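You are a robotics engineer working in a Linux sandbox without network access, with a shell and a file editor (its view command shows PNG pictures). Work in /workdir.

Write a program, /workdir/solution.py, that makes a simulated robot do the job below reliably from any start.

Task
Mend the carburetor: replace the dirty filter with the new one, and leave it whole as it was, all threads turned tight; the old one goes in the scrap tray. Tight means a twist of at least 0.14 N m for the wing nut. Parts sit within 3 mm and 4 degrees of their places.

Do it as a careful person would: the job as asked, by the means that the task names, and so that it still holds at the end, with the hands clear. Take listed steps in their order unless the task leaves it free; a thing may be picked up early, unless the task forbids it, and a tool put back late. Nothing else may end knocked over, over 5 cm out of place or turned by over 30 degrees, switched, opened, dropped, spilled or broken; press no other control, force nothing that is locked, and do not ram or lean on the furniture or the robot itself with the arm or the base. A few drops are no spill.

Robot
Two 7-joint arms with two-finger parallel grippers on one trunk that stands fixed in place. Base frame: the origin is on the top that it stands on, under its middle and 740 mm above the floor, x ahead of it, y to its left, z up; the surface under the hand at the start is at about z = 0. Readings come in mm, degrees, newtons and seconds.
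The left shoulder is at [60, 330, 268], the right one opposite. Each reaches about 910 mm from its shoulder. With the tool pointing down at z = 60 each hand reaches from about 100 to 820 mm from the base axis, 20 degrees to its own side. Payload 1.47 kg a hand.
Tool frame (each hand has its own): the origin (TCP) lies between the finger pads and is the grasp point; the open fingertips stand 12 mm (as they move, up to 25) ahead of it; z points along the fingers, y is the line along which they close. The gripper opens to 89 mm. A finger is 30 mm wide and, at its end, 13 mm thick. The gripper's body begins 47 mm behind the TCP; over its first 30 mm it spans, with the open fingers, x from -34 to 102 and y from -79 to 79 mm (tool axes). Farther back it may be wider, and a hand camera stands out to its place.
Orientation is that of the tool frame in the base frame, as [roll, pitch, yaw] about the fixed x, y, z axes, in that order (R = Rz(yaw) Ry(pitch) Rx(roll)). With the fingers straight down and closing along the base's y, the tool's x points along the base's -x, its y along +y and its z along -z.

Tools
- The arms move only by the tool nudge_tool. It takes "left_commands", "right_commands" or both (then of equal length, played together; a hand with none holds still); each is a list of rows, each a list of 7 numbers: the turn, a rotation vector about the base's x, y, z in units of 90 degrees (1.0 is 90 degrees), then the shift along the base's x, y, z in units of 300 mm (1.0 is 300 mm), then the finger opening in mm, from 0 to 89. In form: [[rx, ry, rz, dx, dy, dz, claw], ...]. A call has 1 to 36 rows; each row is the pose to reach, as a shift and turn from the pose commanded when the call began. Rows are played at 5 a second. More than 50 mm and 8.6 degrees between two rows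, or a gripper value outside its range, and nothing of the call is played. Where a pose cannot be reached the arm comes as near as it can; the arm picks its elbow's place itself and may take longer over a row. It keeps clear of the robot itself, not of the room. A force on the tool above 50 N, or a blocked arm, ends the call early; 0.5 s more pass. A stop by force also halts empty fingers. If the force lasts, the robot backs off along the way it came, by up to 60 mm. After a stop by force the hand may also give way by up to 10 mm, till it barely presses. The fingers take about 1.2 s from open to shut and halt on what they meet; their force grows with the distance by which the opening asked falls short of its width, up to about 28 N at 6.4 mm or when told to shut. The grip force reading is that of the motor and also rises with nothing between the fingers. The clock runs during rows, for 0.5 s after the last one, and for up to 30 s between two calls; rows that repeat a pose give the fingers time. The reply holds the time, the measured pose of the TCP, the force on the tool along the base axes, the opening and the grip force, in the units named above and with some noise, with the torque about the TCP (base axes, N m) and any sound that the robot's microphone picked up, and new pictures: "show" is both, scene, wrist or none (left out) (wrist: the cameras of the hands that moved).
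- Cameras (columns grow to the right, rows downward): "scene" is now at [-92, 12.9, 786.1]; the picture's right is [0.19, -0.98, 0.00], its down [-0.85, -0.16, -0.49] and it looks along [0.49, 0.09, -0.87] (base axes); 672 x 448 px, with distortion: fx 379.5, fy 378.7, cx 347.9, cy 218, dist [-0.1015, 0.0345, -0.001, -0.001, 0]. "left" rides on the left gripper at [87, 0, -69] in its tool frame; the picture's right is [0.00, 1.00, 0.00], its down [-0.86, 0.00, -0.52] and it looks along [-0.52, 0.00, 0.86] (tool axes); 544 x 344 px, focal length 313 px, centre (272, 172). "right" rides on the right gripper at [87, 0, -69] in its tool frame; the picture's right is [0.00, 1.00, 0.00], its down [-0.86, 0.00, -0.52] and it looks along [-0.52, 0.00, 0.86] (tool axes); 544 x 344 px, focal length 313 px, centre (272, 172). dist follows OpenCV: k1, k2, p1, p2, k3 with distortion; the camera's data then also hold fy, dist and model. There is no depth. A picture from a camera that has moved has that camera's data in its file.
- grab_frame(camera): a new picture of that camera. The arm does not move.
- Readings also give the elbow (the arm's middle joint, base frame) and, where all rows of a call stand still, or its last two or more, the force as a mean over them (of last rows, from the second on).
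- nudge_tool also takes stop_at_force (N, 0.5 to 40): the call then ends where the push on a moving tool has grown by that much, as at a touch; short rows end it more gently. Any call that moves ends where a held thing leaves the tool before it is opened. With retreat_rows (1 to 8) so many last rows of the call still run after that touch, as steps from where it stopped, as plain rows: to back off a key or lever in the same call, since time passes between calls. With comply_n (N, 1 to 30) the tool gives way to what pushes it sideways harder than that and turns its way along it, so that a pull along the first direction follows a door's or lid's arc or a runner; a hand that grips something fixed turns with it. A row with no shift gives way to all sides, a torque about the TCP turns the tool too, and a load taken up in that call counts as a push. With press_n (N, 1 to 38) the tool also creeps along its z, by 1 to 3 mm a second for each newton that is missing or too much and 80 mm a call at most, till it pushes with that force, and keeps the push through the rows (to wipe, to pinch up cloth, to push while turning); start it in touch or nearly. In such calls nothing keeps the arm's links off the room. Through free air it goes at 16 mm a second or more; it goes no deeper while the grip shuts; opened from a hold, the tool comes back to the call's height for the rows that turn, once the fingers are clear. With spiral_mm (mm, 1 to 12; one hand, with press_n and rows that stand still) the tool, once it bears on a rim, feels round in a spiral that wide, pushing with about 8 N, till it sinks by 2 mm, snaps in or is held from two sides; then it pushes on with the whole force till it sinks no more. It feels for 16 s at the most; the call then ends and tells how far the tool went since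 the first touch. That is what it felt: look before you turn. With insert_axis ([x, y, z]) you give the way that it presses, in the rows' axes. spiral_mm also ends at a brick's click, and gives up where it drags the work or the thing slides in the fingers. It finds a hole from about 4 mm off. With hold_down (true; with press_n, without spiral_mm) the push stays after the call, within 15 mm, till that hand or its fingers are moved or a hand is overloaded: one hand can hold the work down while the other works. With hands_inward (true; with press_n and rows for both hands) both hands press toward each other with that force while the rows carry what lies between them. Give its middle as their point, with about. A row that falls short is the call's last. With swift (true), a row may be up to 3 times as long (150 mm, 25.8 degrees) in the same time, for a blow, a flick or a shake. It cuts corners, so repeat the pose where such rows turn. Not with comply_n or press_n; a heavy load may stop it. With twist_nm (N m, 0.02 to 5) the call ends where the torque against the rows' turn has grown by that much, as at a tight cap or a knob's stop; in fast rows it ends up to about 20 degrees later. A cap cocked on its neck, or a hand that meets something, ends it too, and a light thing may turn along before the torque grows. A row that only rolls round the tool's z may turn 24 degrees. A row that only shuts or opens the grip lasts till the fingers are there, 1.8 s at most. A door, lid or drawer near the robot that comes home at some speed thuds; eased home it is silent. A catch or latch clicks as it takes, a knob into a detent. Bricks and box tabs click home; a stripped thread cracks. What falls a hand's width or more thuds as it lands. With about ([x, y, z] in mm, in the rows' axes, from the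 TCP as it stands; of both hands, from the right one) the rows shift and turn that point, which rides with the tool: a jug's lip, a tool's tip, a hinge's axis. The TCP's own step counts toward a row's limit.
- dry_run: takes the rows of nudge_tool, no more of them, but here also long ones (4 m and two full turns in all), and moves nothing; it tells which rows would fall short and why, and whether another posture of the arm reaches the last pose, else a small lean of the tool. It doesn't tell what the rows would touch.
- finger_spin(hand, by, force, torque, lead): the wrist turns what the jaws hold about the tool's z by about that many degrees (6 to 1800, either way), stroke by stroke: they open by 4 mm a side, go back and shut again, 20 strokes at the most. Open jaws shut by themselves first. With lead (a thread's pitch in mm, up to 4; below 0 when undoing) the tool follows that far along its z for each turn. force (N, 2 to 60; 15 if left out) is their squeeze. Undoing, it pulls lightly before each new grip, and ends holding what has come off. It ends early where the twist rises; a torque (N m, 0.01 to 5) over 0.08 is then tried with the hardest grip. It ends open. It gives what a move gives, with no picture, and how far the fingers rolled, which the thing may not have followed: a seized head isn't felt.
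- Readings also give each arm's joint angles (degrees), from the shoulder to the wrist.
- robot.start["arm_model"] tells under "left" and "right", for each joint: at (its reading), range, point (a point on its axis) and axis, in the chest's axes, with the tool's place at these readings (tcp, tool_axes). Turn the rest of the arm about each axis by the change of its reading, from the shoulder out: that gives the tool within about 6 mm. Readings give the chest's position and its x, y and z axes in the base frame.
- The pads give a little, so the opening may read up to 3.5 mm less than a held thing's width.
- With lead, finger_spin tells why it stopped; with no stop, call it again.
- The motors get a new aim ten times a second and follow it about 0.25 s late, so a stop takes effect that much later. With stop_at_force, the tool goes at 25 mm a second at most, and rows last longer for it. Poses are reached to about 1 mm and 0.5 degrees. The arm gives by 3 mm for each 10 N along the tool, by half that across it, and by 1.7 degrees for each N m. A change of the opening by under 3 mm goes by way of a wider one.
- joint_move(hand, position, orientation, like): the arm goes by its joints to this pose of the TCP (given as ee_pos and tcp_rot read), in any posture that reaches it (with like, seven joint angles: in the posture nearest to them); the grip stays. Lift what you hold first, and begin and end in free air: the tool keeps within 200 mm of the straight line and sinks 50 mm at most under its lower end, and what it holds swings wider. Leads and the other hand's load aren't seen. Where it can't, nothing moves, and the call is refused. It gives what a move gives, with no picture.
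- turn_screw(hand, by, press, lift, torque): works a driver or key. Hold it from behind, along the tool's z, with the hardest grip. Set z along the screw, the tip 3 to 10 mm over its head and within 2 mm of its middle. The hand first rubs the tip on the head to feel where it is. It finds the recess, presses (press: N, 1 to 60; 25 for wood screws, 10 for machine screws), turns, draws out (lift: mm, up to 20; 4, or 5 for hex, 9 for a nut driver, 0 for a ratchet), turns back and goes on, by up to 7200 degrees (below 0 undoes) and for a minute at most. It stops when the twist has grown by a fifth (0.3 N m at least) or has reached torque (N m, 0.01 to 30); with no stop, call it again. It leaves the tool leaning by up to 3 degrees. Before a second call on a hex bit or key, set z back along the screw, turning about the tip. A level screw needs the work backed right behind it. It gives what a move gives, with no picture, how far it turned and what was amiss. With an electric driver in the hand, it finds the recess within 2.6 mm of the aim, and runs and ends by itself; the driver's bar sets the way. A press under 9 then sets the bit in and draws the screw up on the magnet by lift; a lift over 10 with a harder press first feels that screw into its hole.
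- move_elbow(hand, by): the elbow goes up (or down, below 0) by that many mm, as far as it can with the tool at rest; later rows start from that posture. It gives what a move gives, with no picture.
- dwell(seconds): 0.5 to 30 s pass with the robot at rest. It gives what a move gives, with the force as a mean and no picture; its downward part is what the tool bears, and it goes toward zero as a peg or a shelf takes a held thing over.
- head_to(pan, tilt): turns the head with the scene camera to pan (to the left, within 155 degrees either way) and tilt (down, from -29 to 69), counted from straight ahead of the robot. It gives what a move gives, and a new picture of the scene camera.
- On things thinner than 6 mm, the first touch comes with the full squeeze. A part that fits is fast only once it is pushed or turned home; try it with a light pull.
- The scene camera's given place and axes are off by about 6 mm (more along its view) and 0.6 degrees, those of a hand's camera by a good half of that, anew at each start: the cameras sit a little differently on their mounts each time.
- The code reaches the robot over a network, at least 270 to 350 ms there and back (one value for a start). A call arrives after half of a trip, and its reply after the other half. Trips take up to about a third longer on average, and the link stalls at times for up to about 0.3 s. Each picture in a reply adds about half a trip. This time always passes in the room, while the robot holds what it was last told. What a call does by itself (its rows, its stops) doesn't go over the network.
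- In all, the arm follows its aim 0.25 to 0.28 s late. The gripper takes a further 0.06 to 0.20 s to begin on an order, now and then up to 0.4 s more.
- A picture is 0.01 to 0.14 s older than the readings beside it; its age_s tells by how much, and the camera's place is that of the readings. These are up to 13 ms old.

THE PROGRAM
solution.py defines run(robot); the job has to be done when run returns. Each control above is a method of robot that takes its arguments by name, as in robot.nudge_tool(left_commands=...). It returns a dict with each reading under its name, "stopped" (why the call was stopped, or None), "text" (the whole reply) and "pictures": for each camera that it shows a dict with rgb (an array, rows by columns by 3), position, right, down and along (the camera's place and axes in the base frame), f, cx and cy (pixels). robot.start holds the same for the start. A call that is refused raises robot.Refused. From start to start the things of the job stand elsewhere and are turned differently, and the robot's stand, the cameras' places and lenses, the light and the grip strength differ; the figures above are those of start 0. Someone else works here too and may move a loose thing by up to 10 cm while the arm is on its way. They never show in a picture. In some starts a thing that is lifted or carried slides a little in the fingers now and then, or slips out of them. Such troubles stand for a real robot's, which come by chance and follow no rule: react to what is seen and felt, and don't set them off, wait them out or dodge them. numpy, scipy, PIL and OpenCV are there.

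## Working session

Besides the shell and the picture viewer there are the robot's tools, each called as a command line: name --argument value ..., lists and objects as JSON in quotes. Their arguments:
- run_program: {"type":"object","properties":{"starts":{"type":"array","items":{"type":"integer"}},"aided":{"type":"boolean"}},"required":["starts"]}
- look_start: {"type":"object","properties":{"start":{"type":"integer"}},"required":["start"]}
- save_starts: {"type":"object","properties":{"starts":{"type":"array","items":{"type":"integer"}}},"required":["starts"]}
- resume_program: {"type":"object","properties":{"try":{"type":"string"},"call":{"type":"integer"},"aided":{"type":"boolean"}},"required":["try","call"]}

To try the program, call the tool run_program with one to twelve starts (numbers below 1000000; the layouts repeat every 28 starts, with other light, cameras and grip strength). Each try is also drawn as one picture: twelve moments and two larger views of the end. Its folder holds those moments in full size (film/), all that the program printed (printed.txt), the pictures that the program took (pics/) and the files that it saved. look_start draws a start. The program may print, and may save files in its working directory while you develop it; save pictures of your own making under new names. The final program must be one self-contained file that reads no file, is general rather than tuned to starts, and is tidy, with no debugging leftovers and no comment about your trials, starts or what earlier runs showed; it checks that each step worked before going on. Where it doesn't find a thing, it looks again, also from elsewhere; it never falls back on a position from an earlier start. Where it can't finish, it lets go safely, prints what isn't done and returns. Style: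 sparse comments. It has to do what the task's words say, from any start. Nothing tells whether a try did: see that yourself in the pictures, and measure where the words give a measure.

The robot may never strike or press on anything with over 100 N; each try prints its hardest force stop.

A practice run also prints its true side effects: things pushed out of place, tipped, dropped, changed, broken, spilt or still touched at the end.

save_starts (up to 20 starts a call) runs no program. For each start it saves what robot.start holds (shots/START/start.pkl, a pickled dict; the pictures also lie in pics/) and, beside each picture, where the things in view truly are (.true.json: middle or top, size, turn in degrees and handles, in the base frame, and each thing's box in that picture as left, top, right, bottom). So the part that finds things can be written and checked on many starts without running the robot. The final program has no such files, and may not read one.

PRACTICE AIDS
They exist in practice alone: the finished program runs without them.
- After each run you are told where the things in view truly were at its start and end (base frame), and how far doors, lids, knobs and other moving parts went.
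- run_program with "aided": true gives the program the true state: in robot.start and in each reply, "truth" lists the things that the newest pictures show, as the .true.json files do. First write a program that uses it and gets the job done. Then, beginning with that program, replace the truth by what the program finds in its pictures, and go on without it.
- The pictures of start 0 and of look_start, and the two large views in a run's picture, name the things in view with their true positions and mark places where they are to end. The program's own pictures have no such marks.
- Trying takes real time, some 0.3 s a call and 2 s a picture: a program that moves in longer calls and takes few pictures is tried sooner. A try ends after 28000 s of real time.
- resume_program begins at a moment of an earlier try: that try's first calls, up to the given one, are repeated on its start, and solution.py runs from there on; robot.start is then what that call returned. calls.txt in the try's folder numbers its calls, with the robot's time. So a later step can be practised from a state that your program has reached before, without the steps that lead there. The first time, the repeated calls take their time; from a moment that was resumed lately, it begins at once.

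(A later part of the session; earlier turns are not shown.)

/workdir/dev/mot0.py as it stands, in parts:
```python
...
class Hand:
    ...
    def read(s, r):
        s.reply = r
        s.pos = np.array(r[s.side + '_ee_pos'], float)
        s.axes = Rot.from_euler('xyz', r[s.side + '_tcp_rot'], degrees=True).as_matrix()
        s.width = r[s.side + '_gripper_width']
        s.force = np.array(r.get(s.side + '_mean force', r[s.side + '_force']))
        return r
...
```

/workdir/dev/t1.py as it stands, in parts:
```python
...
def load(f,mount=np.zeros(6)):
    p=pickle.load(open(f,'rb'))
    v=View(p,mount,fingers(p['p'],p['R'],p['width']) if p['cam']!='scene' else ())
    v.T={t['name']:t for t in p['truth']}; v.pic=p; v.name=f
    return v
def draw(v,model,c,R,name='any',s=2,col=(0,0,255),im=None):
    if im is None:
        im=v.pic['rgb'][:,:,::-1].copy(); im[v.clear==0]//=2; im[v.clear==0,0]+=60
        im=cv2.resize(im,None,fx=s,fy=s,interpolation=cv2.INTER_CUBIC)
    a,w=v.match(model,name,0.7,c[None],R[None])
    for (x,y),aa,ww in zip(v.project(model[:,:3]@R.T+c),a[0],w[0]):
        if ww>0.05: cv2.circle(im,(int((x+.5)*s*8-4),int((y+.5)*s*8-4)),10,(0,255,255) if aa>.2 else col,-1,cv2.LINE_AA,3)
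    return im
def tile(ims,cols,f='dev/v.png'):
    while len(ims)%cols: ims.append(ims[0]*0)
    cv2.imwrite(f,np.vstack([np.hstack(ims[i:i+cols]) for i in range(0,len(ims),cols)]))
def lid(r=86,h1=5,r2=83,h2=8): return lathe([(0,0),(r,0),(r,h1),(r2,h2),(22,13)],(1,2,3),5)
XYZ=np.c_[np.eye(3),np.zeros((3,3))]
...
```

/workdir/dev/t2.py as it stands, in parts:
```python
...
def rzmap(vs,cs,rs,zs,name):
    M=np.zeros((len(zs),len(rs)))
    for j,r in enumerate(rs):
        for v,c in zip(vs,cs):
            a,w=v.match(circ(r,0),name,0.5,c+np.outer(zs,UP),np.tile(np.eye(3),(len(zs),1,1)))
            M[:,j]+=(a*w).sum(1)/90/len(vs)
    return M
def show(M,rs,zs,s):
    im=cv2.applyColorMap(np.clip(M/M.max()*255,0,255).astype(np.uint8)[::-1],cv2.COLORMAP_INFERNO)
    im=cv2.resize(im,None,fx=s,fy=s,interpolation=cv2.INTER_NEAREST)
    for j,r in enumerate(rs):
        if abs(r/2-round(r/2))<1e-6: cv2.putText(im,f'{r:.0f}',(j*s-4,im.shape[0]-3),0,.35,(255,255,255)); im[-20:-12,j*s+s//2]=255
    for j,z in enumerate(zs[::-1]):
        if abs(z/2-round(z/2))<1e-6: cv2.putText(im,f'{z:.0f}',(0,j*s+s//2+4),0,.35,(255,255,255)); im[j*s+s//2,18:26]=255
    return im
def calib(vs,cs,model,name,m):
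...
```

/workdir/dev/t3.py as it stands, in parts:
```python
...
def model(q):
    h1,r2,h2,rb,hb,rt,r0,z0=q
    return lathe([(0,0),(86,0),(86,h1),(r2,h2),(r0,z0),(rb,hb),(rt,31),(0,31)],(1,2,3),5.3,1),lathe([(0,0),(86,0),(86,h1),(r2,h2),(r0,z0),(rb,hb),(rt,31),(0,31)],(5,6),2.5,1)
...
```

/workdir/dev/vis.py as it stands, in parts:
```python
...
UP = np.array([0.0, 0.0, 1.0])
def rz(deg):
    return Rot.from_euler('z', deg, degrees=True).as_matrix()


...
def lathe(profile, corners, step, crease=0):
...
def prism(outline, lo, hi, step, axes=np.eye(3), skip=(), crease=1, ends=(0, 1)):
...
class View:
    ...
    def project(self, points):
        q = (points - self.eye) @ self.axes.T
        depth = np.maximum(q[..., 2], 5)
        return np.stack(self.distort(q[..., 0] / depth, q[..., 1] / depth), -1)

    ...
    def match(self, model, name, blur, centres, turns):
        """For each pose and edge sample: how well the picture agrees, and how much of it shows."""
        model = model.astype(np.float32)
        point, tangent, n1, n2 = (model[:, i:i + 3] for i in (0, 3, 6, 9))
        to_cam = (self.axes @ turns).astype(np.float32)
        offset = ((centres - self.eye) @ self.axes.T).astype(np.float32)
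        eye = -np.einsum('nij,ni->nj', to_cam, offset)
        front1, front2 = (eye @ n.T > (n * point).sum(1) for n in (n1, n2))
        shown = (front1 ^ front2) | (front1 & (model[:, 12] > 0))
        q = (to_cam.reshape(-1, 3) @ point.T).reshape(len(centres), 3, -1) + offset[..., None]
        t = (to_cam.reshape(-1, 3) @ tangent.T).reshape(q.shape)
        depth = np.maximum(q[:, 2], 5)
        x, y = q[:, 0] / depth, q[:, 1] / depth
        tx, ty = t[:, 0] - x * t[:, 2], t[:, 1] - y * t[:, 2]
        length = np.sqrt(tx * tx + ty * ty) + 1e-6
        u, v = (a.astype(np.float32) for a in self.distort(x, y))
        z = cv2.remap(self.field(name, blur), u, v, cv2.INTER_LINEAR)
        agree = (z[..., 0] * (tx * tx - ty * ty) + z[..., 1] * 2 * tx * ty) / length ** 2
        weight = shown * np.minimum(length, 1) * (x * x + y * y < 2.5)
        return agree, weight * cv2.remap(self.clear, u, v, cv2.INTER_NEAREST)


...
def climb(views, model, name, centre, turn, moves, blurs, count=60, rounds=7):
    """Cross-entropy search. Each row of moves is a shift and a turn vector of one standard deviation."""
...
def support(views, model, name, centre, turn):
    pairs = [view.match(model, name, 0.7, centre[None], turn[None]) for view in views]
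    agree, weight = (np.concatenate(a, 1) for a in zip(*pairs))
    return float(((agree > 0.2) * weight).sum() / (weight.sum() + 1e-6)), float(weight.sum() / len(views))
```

View /workdir/dev/v2.png

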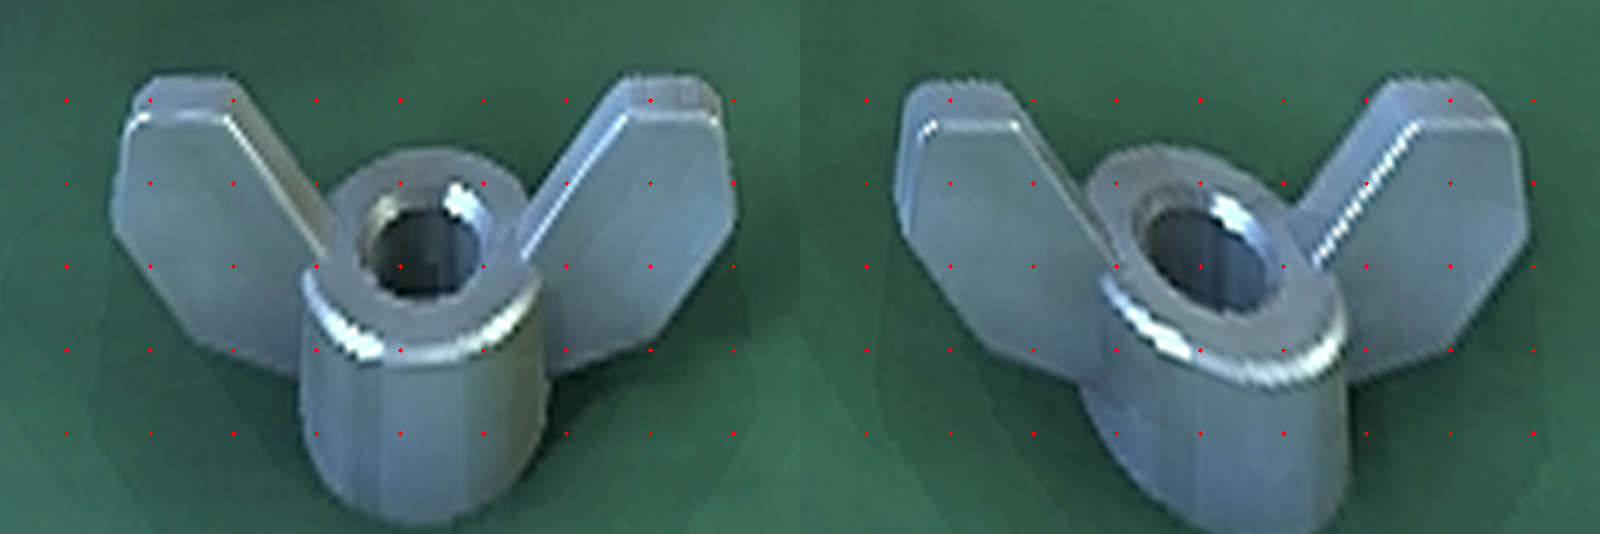

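View /workdir/dev/v.png

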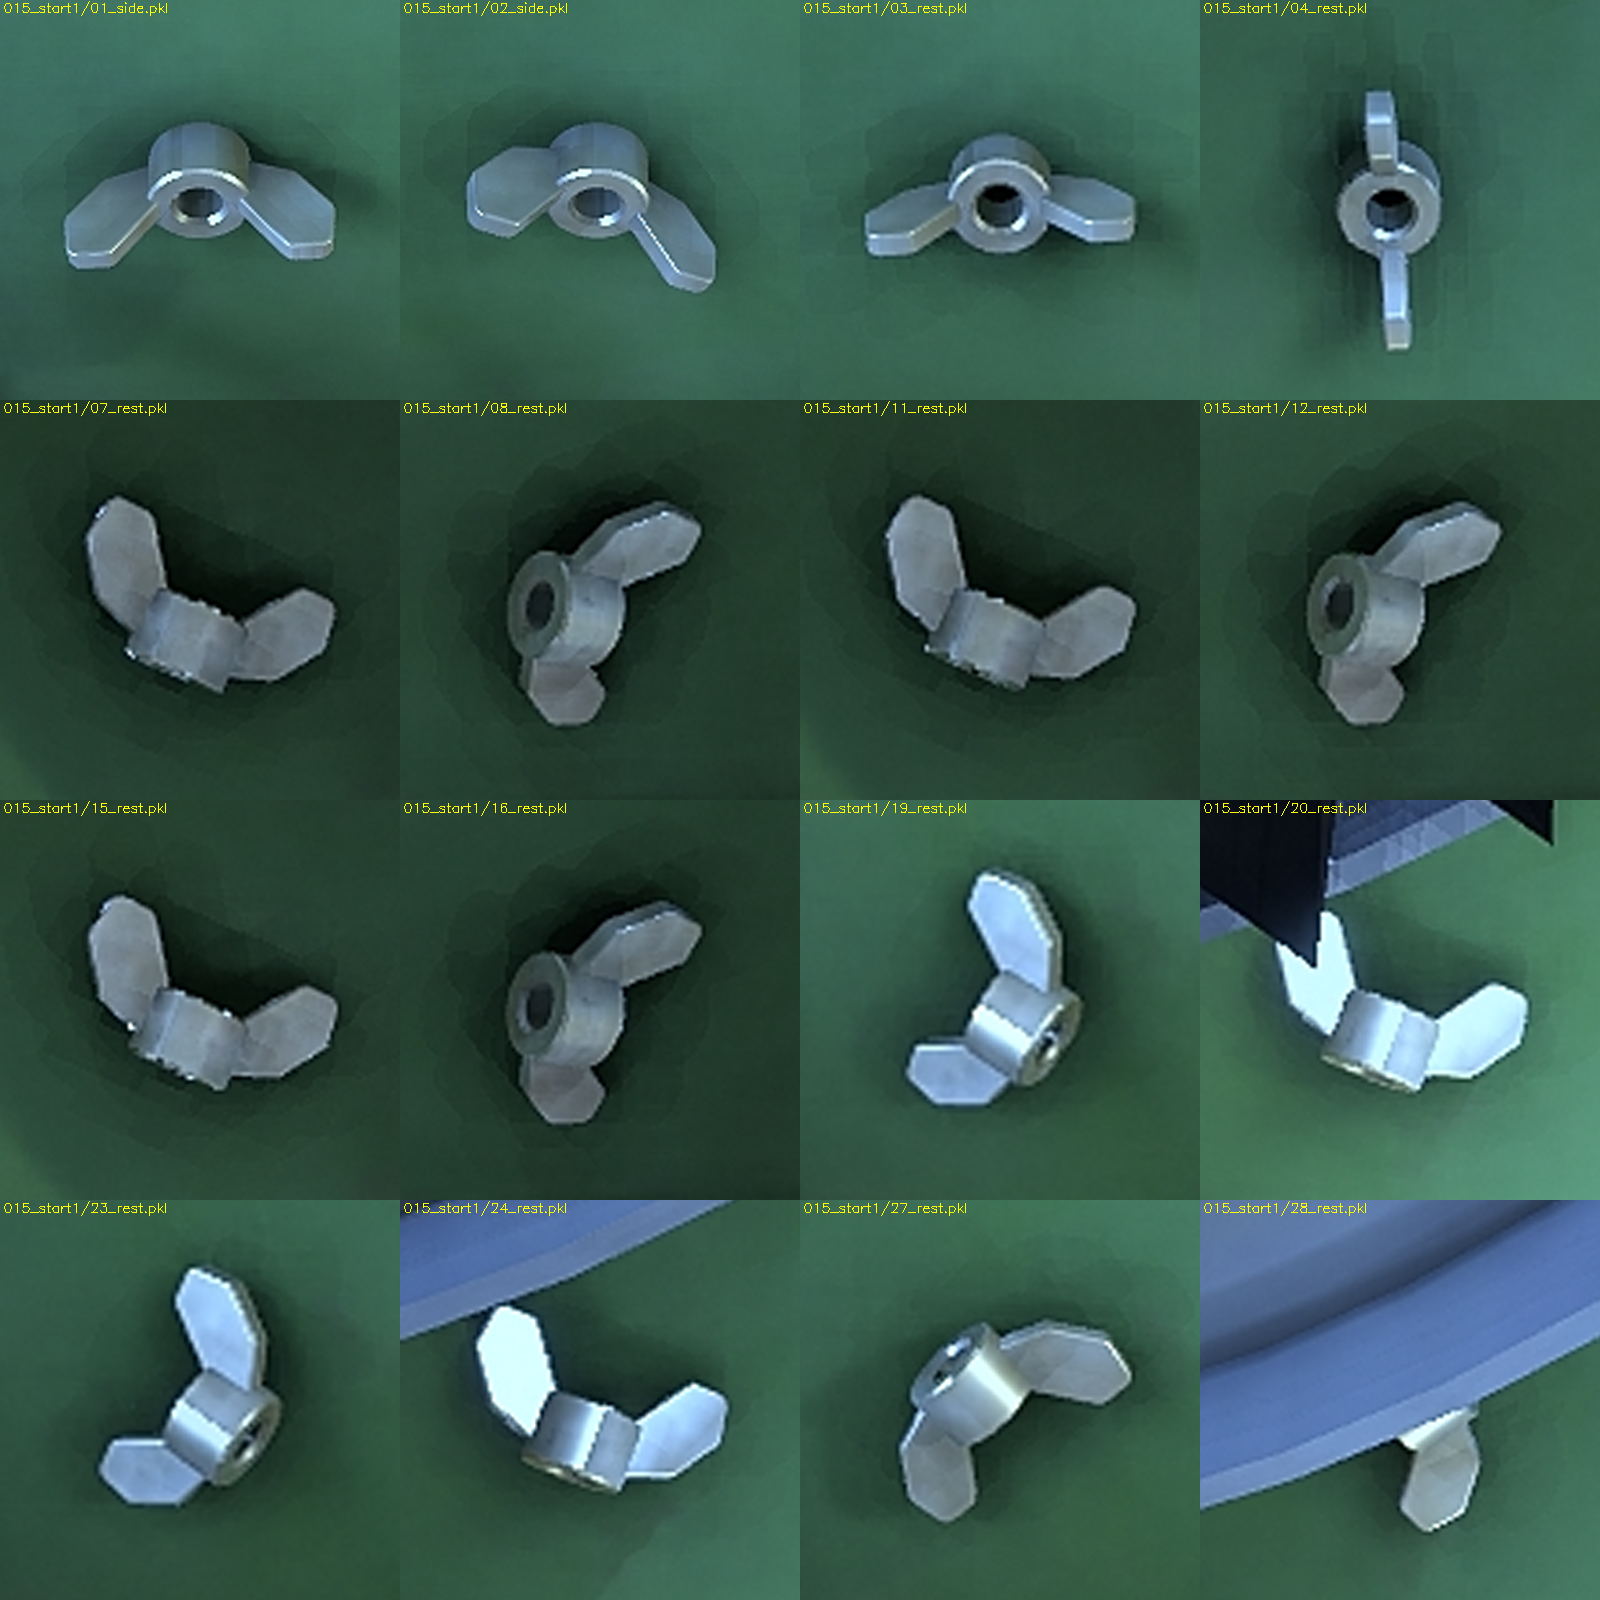

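```bash
cd /workdir && cat > dev/t5.py <<'E'
from t2 import *
ms=pickle.load(open('dev/mounts.pkl','rb'))
def nut(q):
    th,rb,rt,ht,rc,hc,bore=q[:7]; w=q[7:].reshape(-1,2)
    hub=lathe([(bore,0),(rb,0),(rt,ht),(rc,hc),(bore+.6,hc),(bore,hc-.8)],(0,1,2,3,4),1.3,1)
    wings=[prism(w,-th/2,th/2,1.3,np.array([[s,0,0],[0,0,1],[0,1,0.]]),skip=(len(w)-1,)) for s in(-1,1)]
    return np.vstack([hub,*wings])
q=np.array([3.4,7.3,7,10,6.3,11,3.2, 7.5,3.4,13.8,5.6,18.8,12.7,17.3,19,12,19,6,11.])
XYZ6=np.diag([1,1,1,3,3,3.])
if __name__=='__main__':
    S=[]
    for f in sorted(glob.glob('runs/015_start1/0[1-4]*.pkl')):
        v=load(f,ms[2]); S.append(([v],np.array([420,-97,0.]),rz(-86)))
    for st,m in((2,ms[0]),(0,ms[1])):
        for f in sorted(glob.glob(f'runs/014_start{st}/*nuttable.pkl')):
            v=load(f,m); t=v.T['wing nut']; S.append(([v],np.array(t['centre'])*[1,1,0],rz(t['yaw'])))
    mv=np.array([[1,0,0,0,0,0],[0,1,0,0,0,0],[0,0,0,0,0,2.]])
    for it in range(3):
        S=[(vs,*climb(vs,nut(q),'any',c,R,mv,(2,1,.6))) for vs,c,R in S]
        f=lambda x:-sum((lambda a,w:(a*w).sum()/w.sum())(*vs[0].match(nut(x),'any',.6,c[None],R[None])) for vs,c,R in S)
        r=minimize(f,q,method='Powell',bounds=[(x-1,x+1) for x in q],options=dict(maxfev=500,xtol=.03)); q=r.x; print(q,r.fun)
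    ims=[]
    for vs,c,R in S:
        v=vs[0]; print(v.name,c,v.T['wing nut']['centre'],support(vs,nut(q),'any',c,R))
        im=draw(v,nut(q),c,R,'any',4); u=(v.project(c+9*UP)*4).astype(int)
        ims.append(cv2.getRectSubPix(im,(400,440),tuple(map(float,u))))
    tile(ims[:12],4)
E
python dev/t5.py
```

```text
[ 3.25  7.13  7.45  9.64  7.18 10.1   2.58  8.49  4.34 13.89  5.95 18.84 12.8  17.83 18.31 12.01 19.02  6.48 10.96] -6.065339
[ 3.24  6.95  7.44  9.89  7.41  9.86  2.4   9.35  4.51 13.84  5.93 18.85 12.79 17.85 18.38 11.98 19.07  6.55 10.96] -6.2258744
[ 3.25  7.    7.44  9.89  7.42  9.73  2.54  9.53  4.52 13.84  5.98 18.84 12.8  17.81 18.57 11.96 19.1   6.52 11.  ] -6.271331
runs/015_start1/01_side.pkl [420.36 -98.37   0.  ] [420.0, -97.0, 10.0] (0.8909923434257507, 177.4092254638672)
runs/015_start1/02_side.pkl [420.86 -97.75   0.  ] [420.0, -97.0, 10.0] (0.8623078465461731, 175.0484161376953)
runs/015_start1/03_rest.pkl [420.07 -98.43   0.  ] [420.0, -97.0, 10.0] (0.8644026517868042, 183.57513427734375)
runs/015_start1/04_rest.pkl [420.07 -97.49   0.  ] [420.0, -97.0, 10.0] (0.8445215821266174, 169.91934204101562)
runs/014_start2/13_nuttable.pkl [ 381.11 -260.15    0.  ] [381.0, -260.0, 10.0] (0.8242228031158447, 163.1527099609375)
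runs/014_start2/14_nuttable.pkl [ 380.63 -259.95    0.  ] [381.0, -260.0, 10.0] (0.785766065120697, 168.0542755126953)
runs/014_start2/35_nuttable.pkl [ 380.83 -260.28    0.  ] [381.0, -260.0, 10.0] (0.783541738986969, 166.62237548828125)
runs/014_start2/36_nuttable.pkl [ 380.9  -259.97    0.  ] [381.0, -260.0, 10.0] (0.8111787438392639, 163.15435791015625)
runs/014_start0/13_nuttable.pkl [ 470.03 -178.4     0.  ] [470.0, -179.0, 10.0] (0.8434399366378784, 163.1675262451172)
runs/014_start0/14_nuttable.pkl [ 469.77 -178.87    0.  ] [470.0, -179.0, 10.0] (0.7994423508644104, 168.780029296875)
runs/014_start0/35_nuttable.pkl [ 465.5  -113.78    0.  ] [465.0, -112.0, 10.0] (0.8553668856620789, 145.5203094482422)
runs/014_start0/36_nuttable.pkl [464.64 -98.54   0.  ] [464.0, -99.0, 10.0] (0.8141581416130066, 161.72421264648438)
```

View /workdir/dev/v.png

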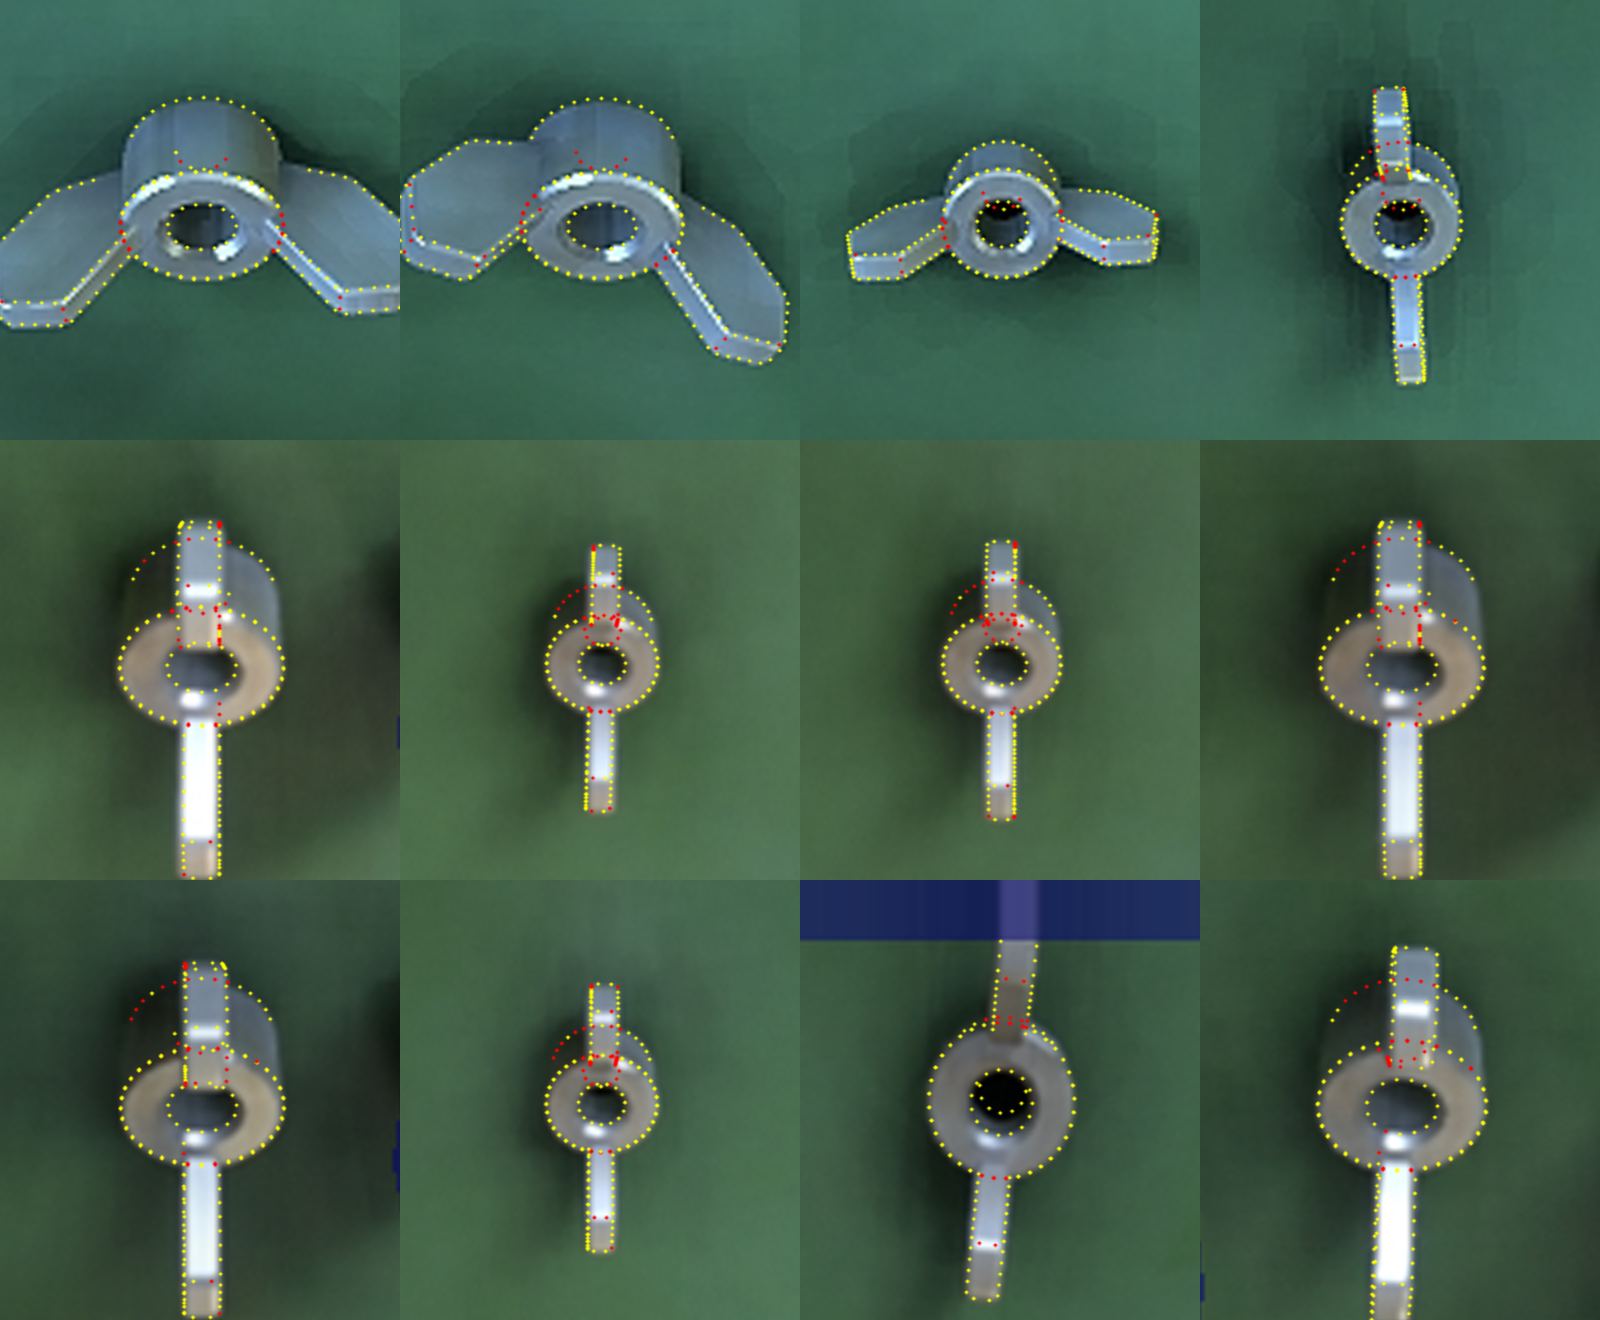

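```bash
cd /workdir && cat > dev/t6.py <<'E'
from t2 import *
ms=pickle.load(open('dev/mounts.pkl','rb'))
vs=[];cs=[]
for st,m in((2,ms[0]),(0,ms[1])):
    for f in sorted(glob.glob(f'runs/014_start{st}/*_new.pkl')+glob.glob(f'runs/014_start{st}/*_newpan.pkl')+glob.glob(f'runs/014_start{st}/2[78]_newhand.pkl')):
        v=load(f,m); c=np.array(v.T['new filter']['centre'])-25*UP
        M=lathe([(58,45),(79,45),(79,50),(58,50)],(0,1,2,3),5)
        c2,_=climb([v],M,'red',c,np.eye(3),XYZ[:2]*.7,(2,1,.6)); print(f,c,c2-c); vs.append(v); cs.append(c2)
ims=[]
for name in('red','any'):
  for rs,zs in((np.arange(50,66,.25),np.arange(36,56,.25)),(np.arange(70,86,.25),np.arange(36,56,.25))):
    ims.append(show(rzmap(vs,cs,rs,zs,name),rs,zs,6))
v=load('runs/014_start2/30_newpan.pkl',ms[0])
for rs,zs in((np.arange(74,90,.25),np.arange(90,110,.25)),(np.arange(22,38,.25),np.arange(84,104,.25))):
    ims.append(show(rzmap([v],[np.array([300,130,0.])],rs,zs,'any'),rs,zs,6))
for rs,zs in((np.arange(50,66,.25),np.arange(36,56,.25)),(np.arange(70,86,.25),np.arange(36,56,.25))):
    ims.append(show(rzmap([load('runs/014_start2/21_dirty.pkl',np.array([-1,.5,-1.5,0,0,0]))],[np.array([300,130,98.])],rs,zs,'any'),rs,zs,6))
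tile(ims,4)
E
python dev/t6.py
```

```text
runs/014_start2/25_new.pkl [ 201. -141.    0.] [-0.4   0.66  0.  ]
runs/014_start2/26_new.pkl [ 201. -141.    0.] [0.54 0.91 0.  ]
runs/014_start2/27_newhand.pkl [ 200. -141.    0.] [0.28 0.71 0.  ]
runs/014_start2/28_newhand.pkl [ 200. -141.  203.] [ 0.24 -0.02  0.  ]
runs/014_start2/30_newpan.pkl [ 145. -197.    0.] [4.94 1.65 0.  ]
runs/014_start0/25_new.pkl [353. -87.   0.] [ 1.55 -0.57  0.  ]
runs/014_start0/26_new.pkl [353. -87.   0.] [ 1.64 -1.55  0.  ]
runs/014_start0/27_newhand.pkl [353. -86.   0.] [ 1.18 -0.65  0.  ]
runs/014_start0/28_newhand.pkl [354. -86. 205.] [ 1.67 -0.2   0.  ]
runs/014_start0/30_newpan.pkl [300.  80.  98.] [0.2  1.28 0.  ]
```

View /workdir/dev/v.png

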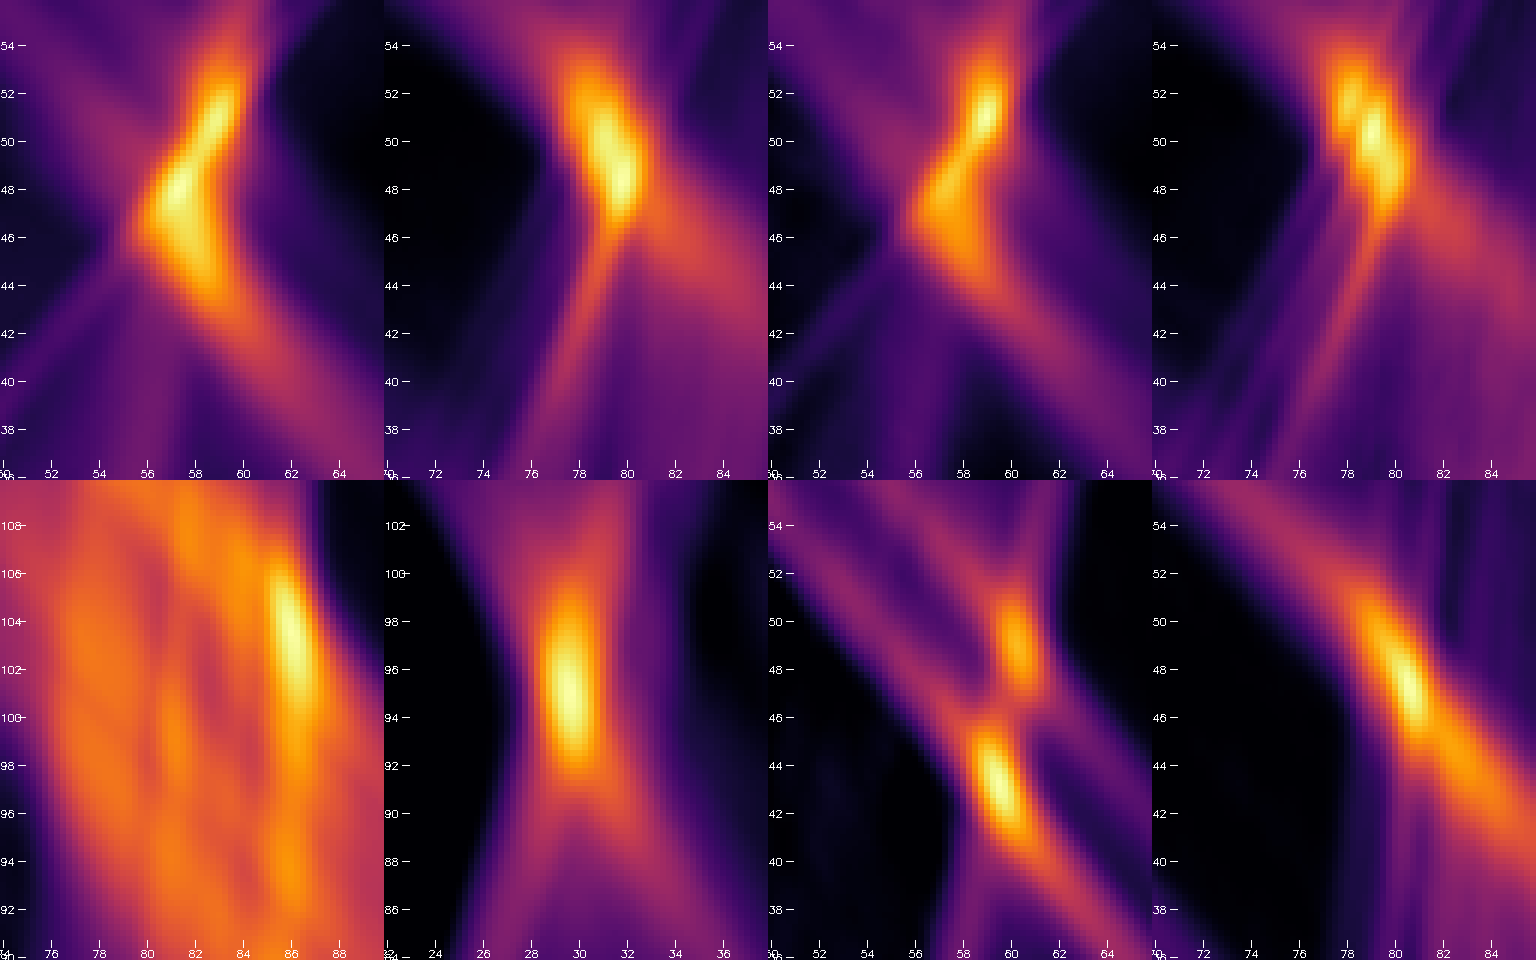

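```bash
cd /workdir && python - <<'E'
import re
s=open('dev/vis.py').read()
s=s.replace("""        front1, front2 = (eye @ n.T > (n * point).sum(1) for n in (n1, n2))
        shown = (front1 ^ front2) | (front1 & (model[:, 12] > 0))
""","""        facing1, facing2 = (eye @ n.T - (n * point).sum(1) for n in (n1, n2))
        crease = np.minimum(facing1, facing2) * (4 / np.linalg.norm(eye, axis=1))[:, None]
        shown = (facing1 * facing2 < 0) + np.clip(crease, 0, 1) * model[:, 12]
""")
open('dev/vis.py','w').write(s)
E
cat > dev/t7.py <<'E'
from t2 import *
ms=pickle.load(open('dev/mounts.pkl','rb'))
P=[(0,0),(86,0),(86,5),(83.1,7.3),(24,15),(22.5,28.6),(20.2,31),(0,31)]
LID=np.vstack([lathe(P,(1,2,3),5.3,1),lathe(P,(5,6),2.5,1)])
ml={}
for st,cy in((2,130),(0,80)):
    vs=[load(f) for f in sorted(glob.glob(f'runs/014_start{st}/0[1-4]*.pkl'))]; cs=[np.array([300,cy,143.])]*4
    m,_=calib(vs,cs,lid(),'green',np.zeros(6)); ml[st],_=calib(vs,cs,LID,'any',m); print(ml[st])
pickle.dump(ml,open('dev/mountsL.pkl','wb'))
def ring(q,crease): 
    ri,ro,zb,z1,ci,co,zt=q
    return lathe([(ri,zb),(ro,zb),(ro,z1),(ro-co,zt),(ri+ci,zt),(ri,z1)],range(6),5,crease)
if __name__=='__main__':
  ims=[]
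  for kind,pats,mm,name,cr in(('new filter',('*_new.pkl','2[78]_newhand.pkl'),{2:ms[0],0:ms[1]},'red',0),('new filter',('*_new.pkl','2[78]_newhand.pkl'),{2:ms[0],0:ms[1]},'any',1),('dirty filter',('*dirty*.pkl',),ml,'any',1)):
    vs=[];cs=[]
    for st in(2,0):
        for f in sorted(sum([glob.glob(f'runs/014_start{st}/{p}') for p in pats],[]))+(['runs/014_start0/30_newpan.pkl'] if st==0 and kind[0]=='n' else []):
            v=load(f,mm[st]); vs.append(v); cs.append(np.array(v.T[kind]['centre'])-25*UP)
    q=np.array([57.5,79,45,48.5,1.3,1.3,50])
    f=lambda x:-sum((lambda a,w:(a*w).sum()/w.sum())(*v.match(ring(x,cr),name,1,c[None],np.eye(3)[None])) for v,c in zip(vs,cs))
    q=minimize(f,q,method='Nelder-Mead',options=dict(initial_simplex=q+np.vstack([np.zeros(7),.6*np.eye(7)]),maxfev=400)).x; print(kind,name,q)
    for v,c in zip(vs,cs):
        c2,_=climb([v],ring(q,cr),name,c,np.eye(3),XYZ[:2]*.7,(2,1,.6)); c3,R=climb([v],ring(q,cr),name,c,np.eye(3),np.eye(6)[:5],(2,1,.6)); print(v.name,c2-c,c3+R[:,2]*25-c-25*UP,Rot.from_matrix(R).as_rotvec(degrees=True),support([v],ring(q,cr),name,c2,np.eye(3)))
        if name=='any': ims.append(draw(v,ring(q,cr),c2,np.eye(3),name,1))
  tile(ims[:3]+ims[8:],3)
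E
python dev/t7.py
```

```text
[-1.14  0.82 -1.53  0.12  0.    0.35]
[ 2.51 -3.56  5.22 -0.13 -0.12  1.11]
new filter red [59.28 79.46 43.45 49.62  1.85  0.34 49.66]
runs/014_start2/25_new.pkl [-0.06 -0.23  0.  ] [-0.   -0.09  0.22] [0.39 0.17 0.  ] (1.0, 142.7251434326172)
runs/014_start2/26_new.pkl [ 0.11 -0.29  0.  ] [ 0.14 -0.19 -0.2 ] [0.2  0.14 0.  ] (0.9890295267105103, 79.62184143066406)
runs/014_start2/27_newhand.pkl [ 0.23 -0.6   0.  ] [ 0.13 -0.95  0.27] [-0.57  0.48  0.  ] (0.9999999403953552, 26.063865661621094)
runs/014_start2/28_newhand.pkl [ 0.14 -1.29  0.  ] [ 0.32 -1.36 -0.5 ] [ 0.17 -0.11  0.  ] (0.9999999403953552, 26.70504379272461)
runs/014_start0/25_new.pkl [ 0.77 -0.62  0.  ] [ 1.07 -0.78  0.62] [ 0.08 -0.52  0.  ] (1.0, 147.6533660888672)
runs/014_start0/26_new.pkl [ 0.57 -1.23  0.  ] [ 0.33 -1.22 -0.58] [-0.05  0.11  0.  ] (1.0, 83.41580963134766)
runs/014_start0/27_newhand.pkl [-0.17 -0.96  0.  ] [ 0.08 -1.02 -1.71] [-0.53 -1.04  0.  ] (0.9772205352783203, 28.3333797454834)
runs/014_start0/28_newhand.pkl [ 0.4  -0.22  0.  ] [ 0.44 -0.72 -2.36] [-0.63 -1.3   0.  ] (0.9999999403953552, 26.713008880615234)
runs/014_start0/30_newpan.pkl [0.22 0.51 0.  ] [ 0.23  0.53 -0.07] [0.15 0.1  0.  ] (1.0, 156.1648406982422)
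new filter any [59.34 79.93 44.86 49.43  0.11  0.05 49.32]
runs/014_start2/25_new.pkl [ 0.33 -0.41  0.  ] [ 0.26 -0.48 -0.31] [-0.08  0.52  0.  ] (0.9584243893623352, 295.4954833984375)
runs/014_start2/26_new.pkl [ 0.16 -0.6   0.  ] [ 0.02 -0.62  0.13] [-0.18  0.58  0.  ] (0.9622755646705627, 155.59872436523438)
runs/014_start2/27_newhand.pkl [ 0.83 -0.65  0.  ] [ 0.23 -0.21  0.09] [0.35 0.73 0.  ] (1.0, 47.5696907043457)
runs/014_start2/28_newhand.pkl [-0.55 -1.46  0.  ] [-0.52 -0.64 -0.11] [0.79 0.42 0.  ] (0.9886260032653809, 51.4836311340332)
runs/014_start0/25_new.pkl [ 0.49 -0.57  0.  ] [ 0.65 -0.54 -0.04] [ 0.24 -0.26  0.  ] (0.9867227077484131, 306.9342041015625)
runs/014_start0/26_new.pkl [ 0.35 -0.96  0.  ] [-0.1  -1.06 -0.74] [0.05 0.28 0.  ] (0.9457652568817139, 164.44619750976562)
runs/014_start0/27_newhand.pkl [-0.2  -0.35  0.  ] [ 1.89 -0.01 -0.76] [ 0.59 -2.4   0.  ] (0.9926223158836365, 41.8058967590332)
runs/014_start0/28_newhand.pkl [ 0.27 -0.07  0.  ] [ 1.61  0.15 -1.66] [ 0.29 -2.14  0.  ] (0.9675707817077637, 40.85451126098633)
runs/014_start0/30_newpan.pkl [0.19 0.47 0.  ] [ 0.31  0.27 -0.74] [-0.15 -0.02  0.  ] (0.9830151200294495, 318.2749938964844)
dirty filter any [59.42 80.3  45.02 49.13  0.23 -0.01 49.17]
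runs/014_start2/21_dirty.pkl [ 0.62 -0.77  0.  ] [ 0.76 -0.21 -1.42] [0.68 0.08 0.  ] (0.9301270246505737, 320.19342041015625)
runs/014_start2/22_dirtyhand.pkl [-0.24 -0.12  0.  ] [-0.89 -0.26  0.57] [-0.14  1.17  0.  ] (0.9298780560493469, 47.66595458984375)
runs/014_start2/23_dirtyhand.pkl [0.4  0.44 0.  ] [-0.51  0.31  0.36] [-0.13  1.3   0.  ] (0.9143456220626831, 47.62085723876953)
runs/014_start2/24_dirtytray.pkl [-0.48  0.32  0.  ] [-1.09  2.71 -7.6 ] [1.49 8.63 0.  ] (1.0, 151.16278076171875)
runs/014_start0/21_dirty.pkl [ 0.93 -0.4   0.  ] [ 0.99  0.31 -1.85] [0.78 0.1  0.  ] (0.882143497467041, 319.25018310546875)
runs/014_start0/22_dirtyhand.pkl [ 1.06 -0.11  0.  ] [ 0.32  0.06 -0.46] [-0.2   0.77  0.  ] (0.8676707744598389, 42.93212890625)
runs/014_start0/23_dirtyhand.pkl [1.17 0.9  0.  ] [ 0.47  0.88 -0.53] [-0.32  0.65  0.  ] (0.8694823384284973, 42.977256774902344)
runs/014_start0/24_dirtytray.pkl [-0.34  1.63  0.  ] [-0.54  4.92 -8.96] [3.1  7.82 0.  ] (1.0, 154.006103515625)
```

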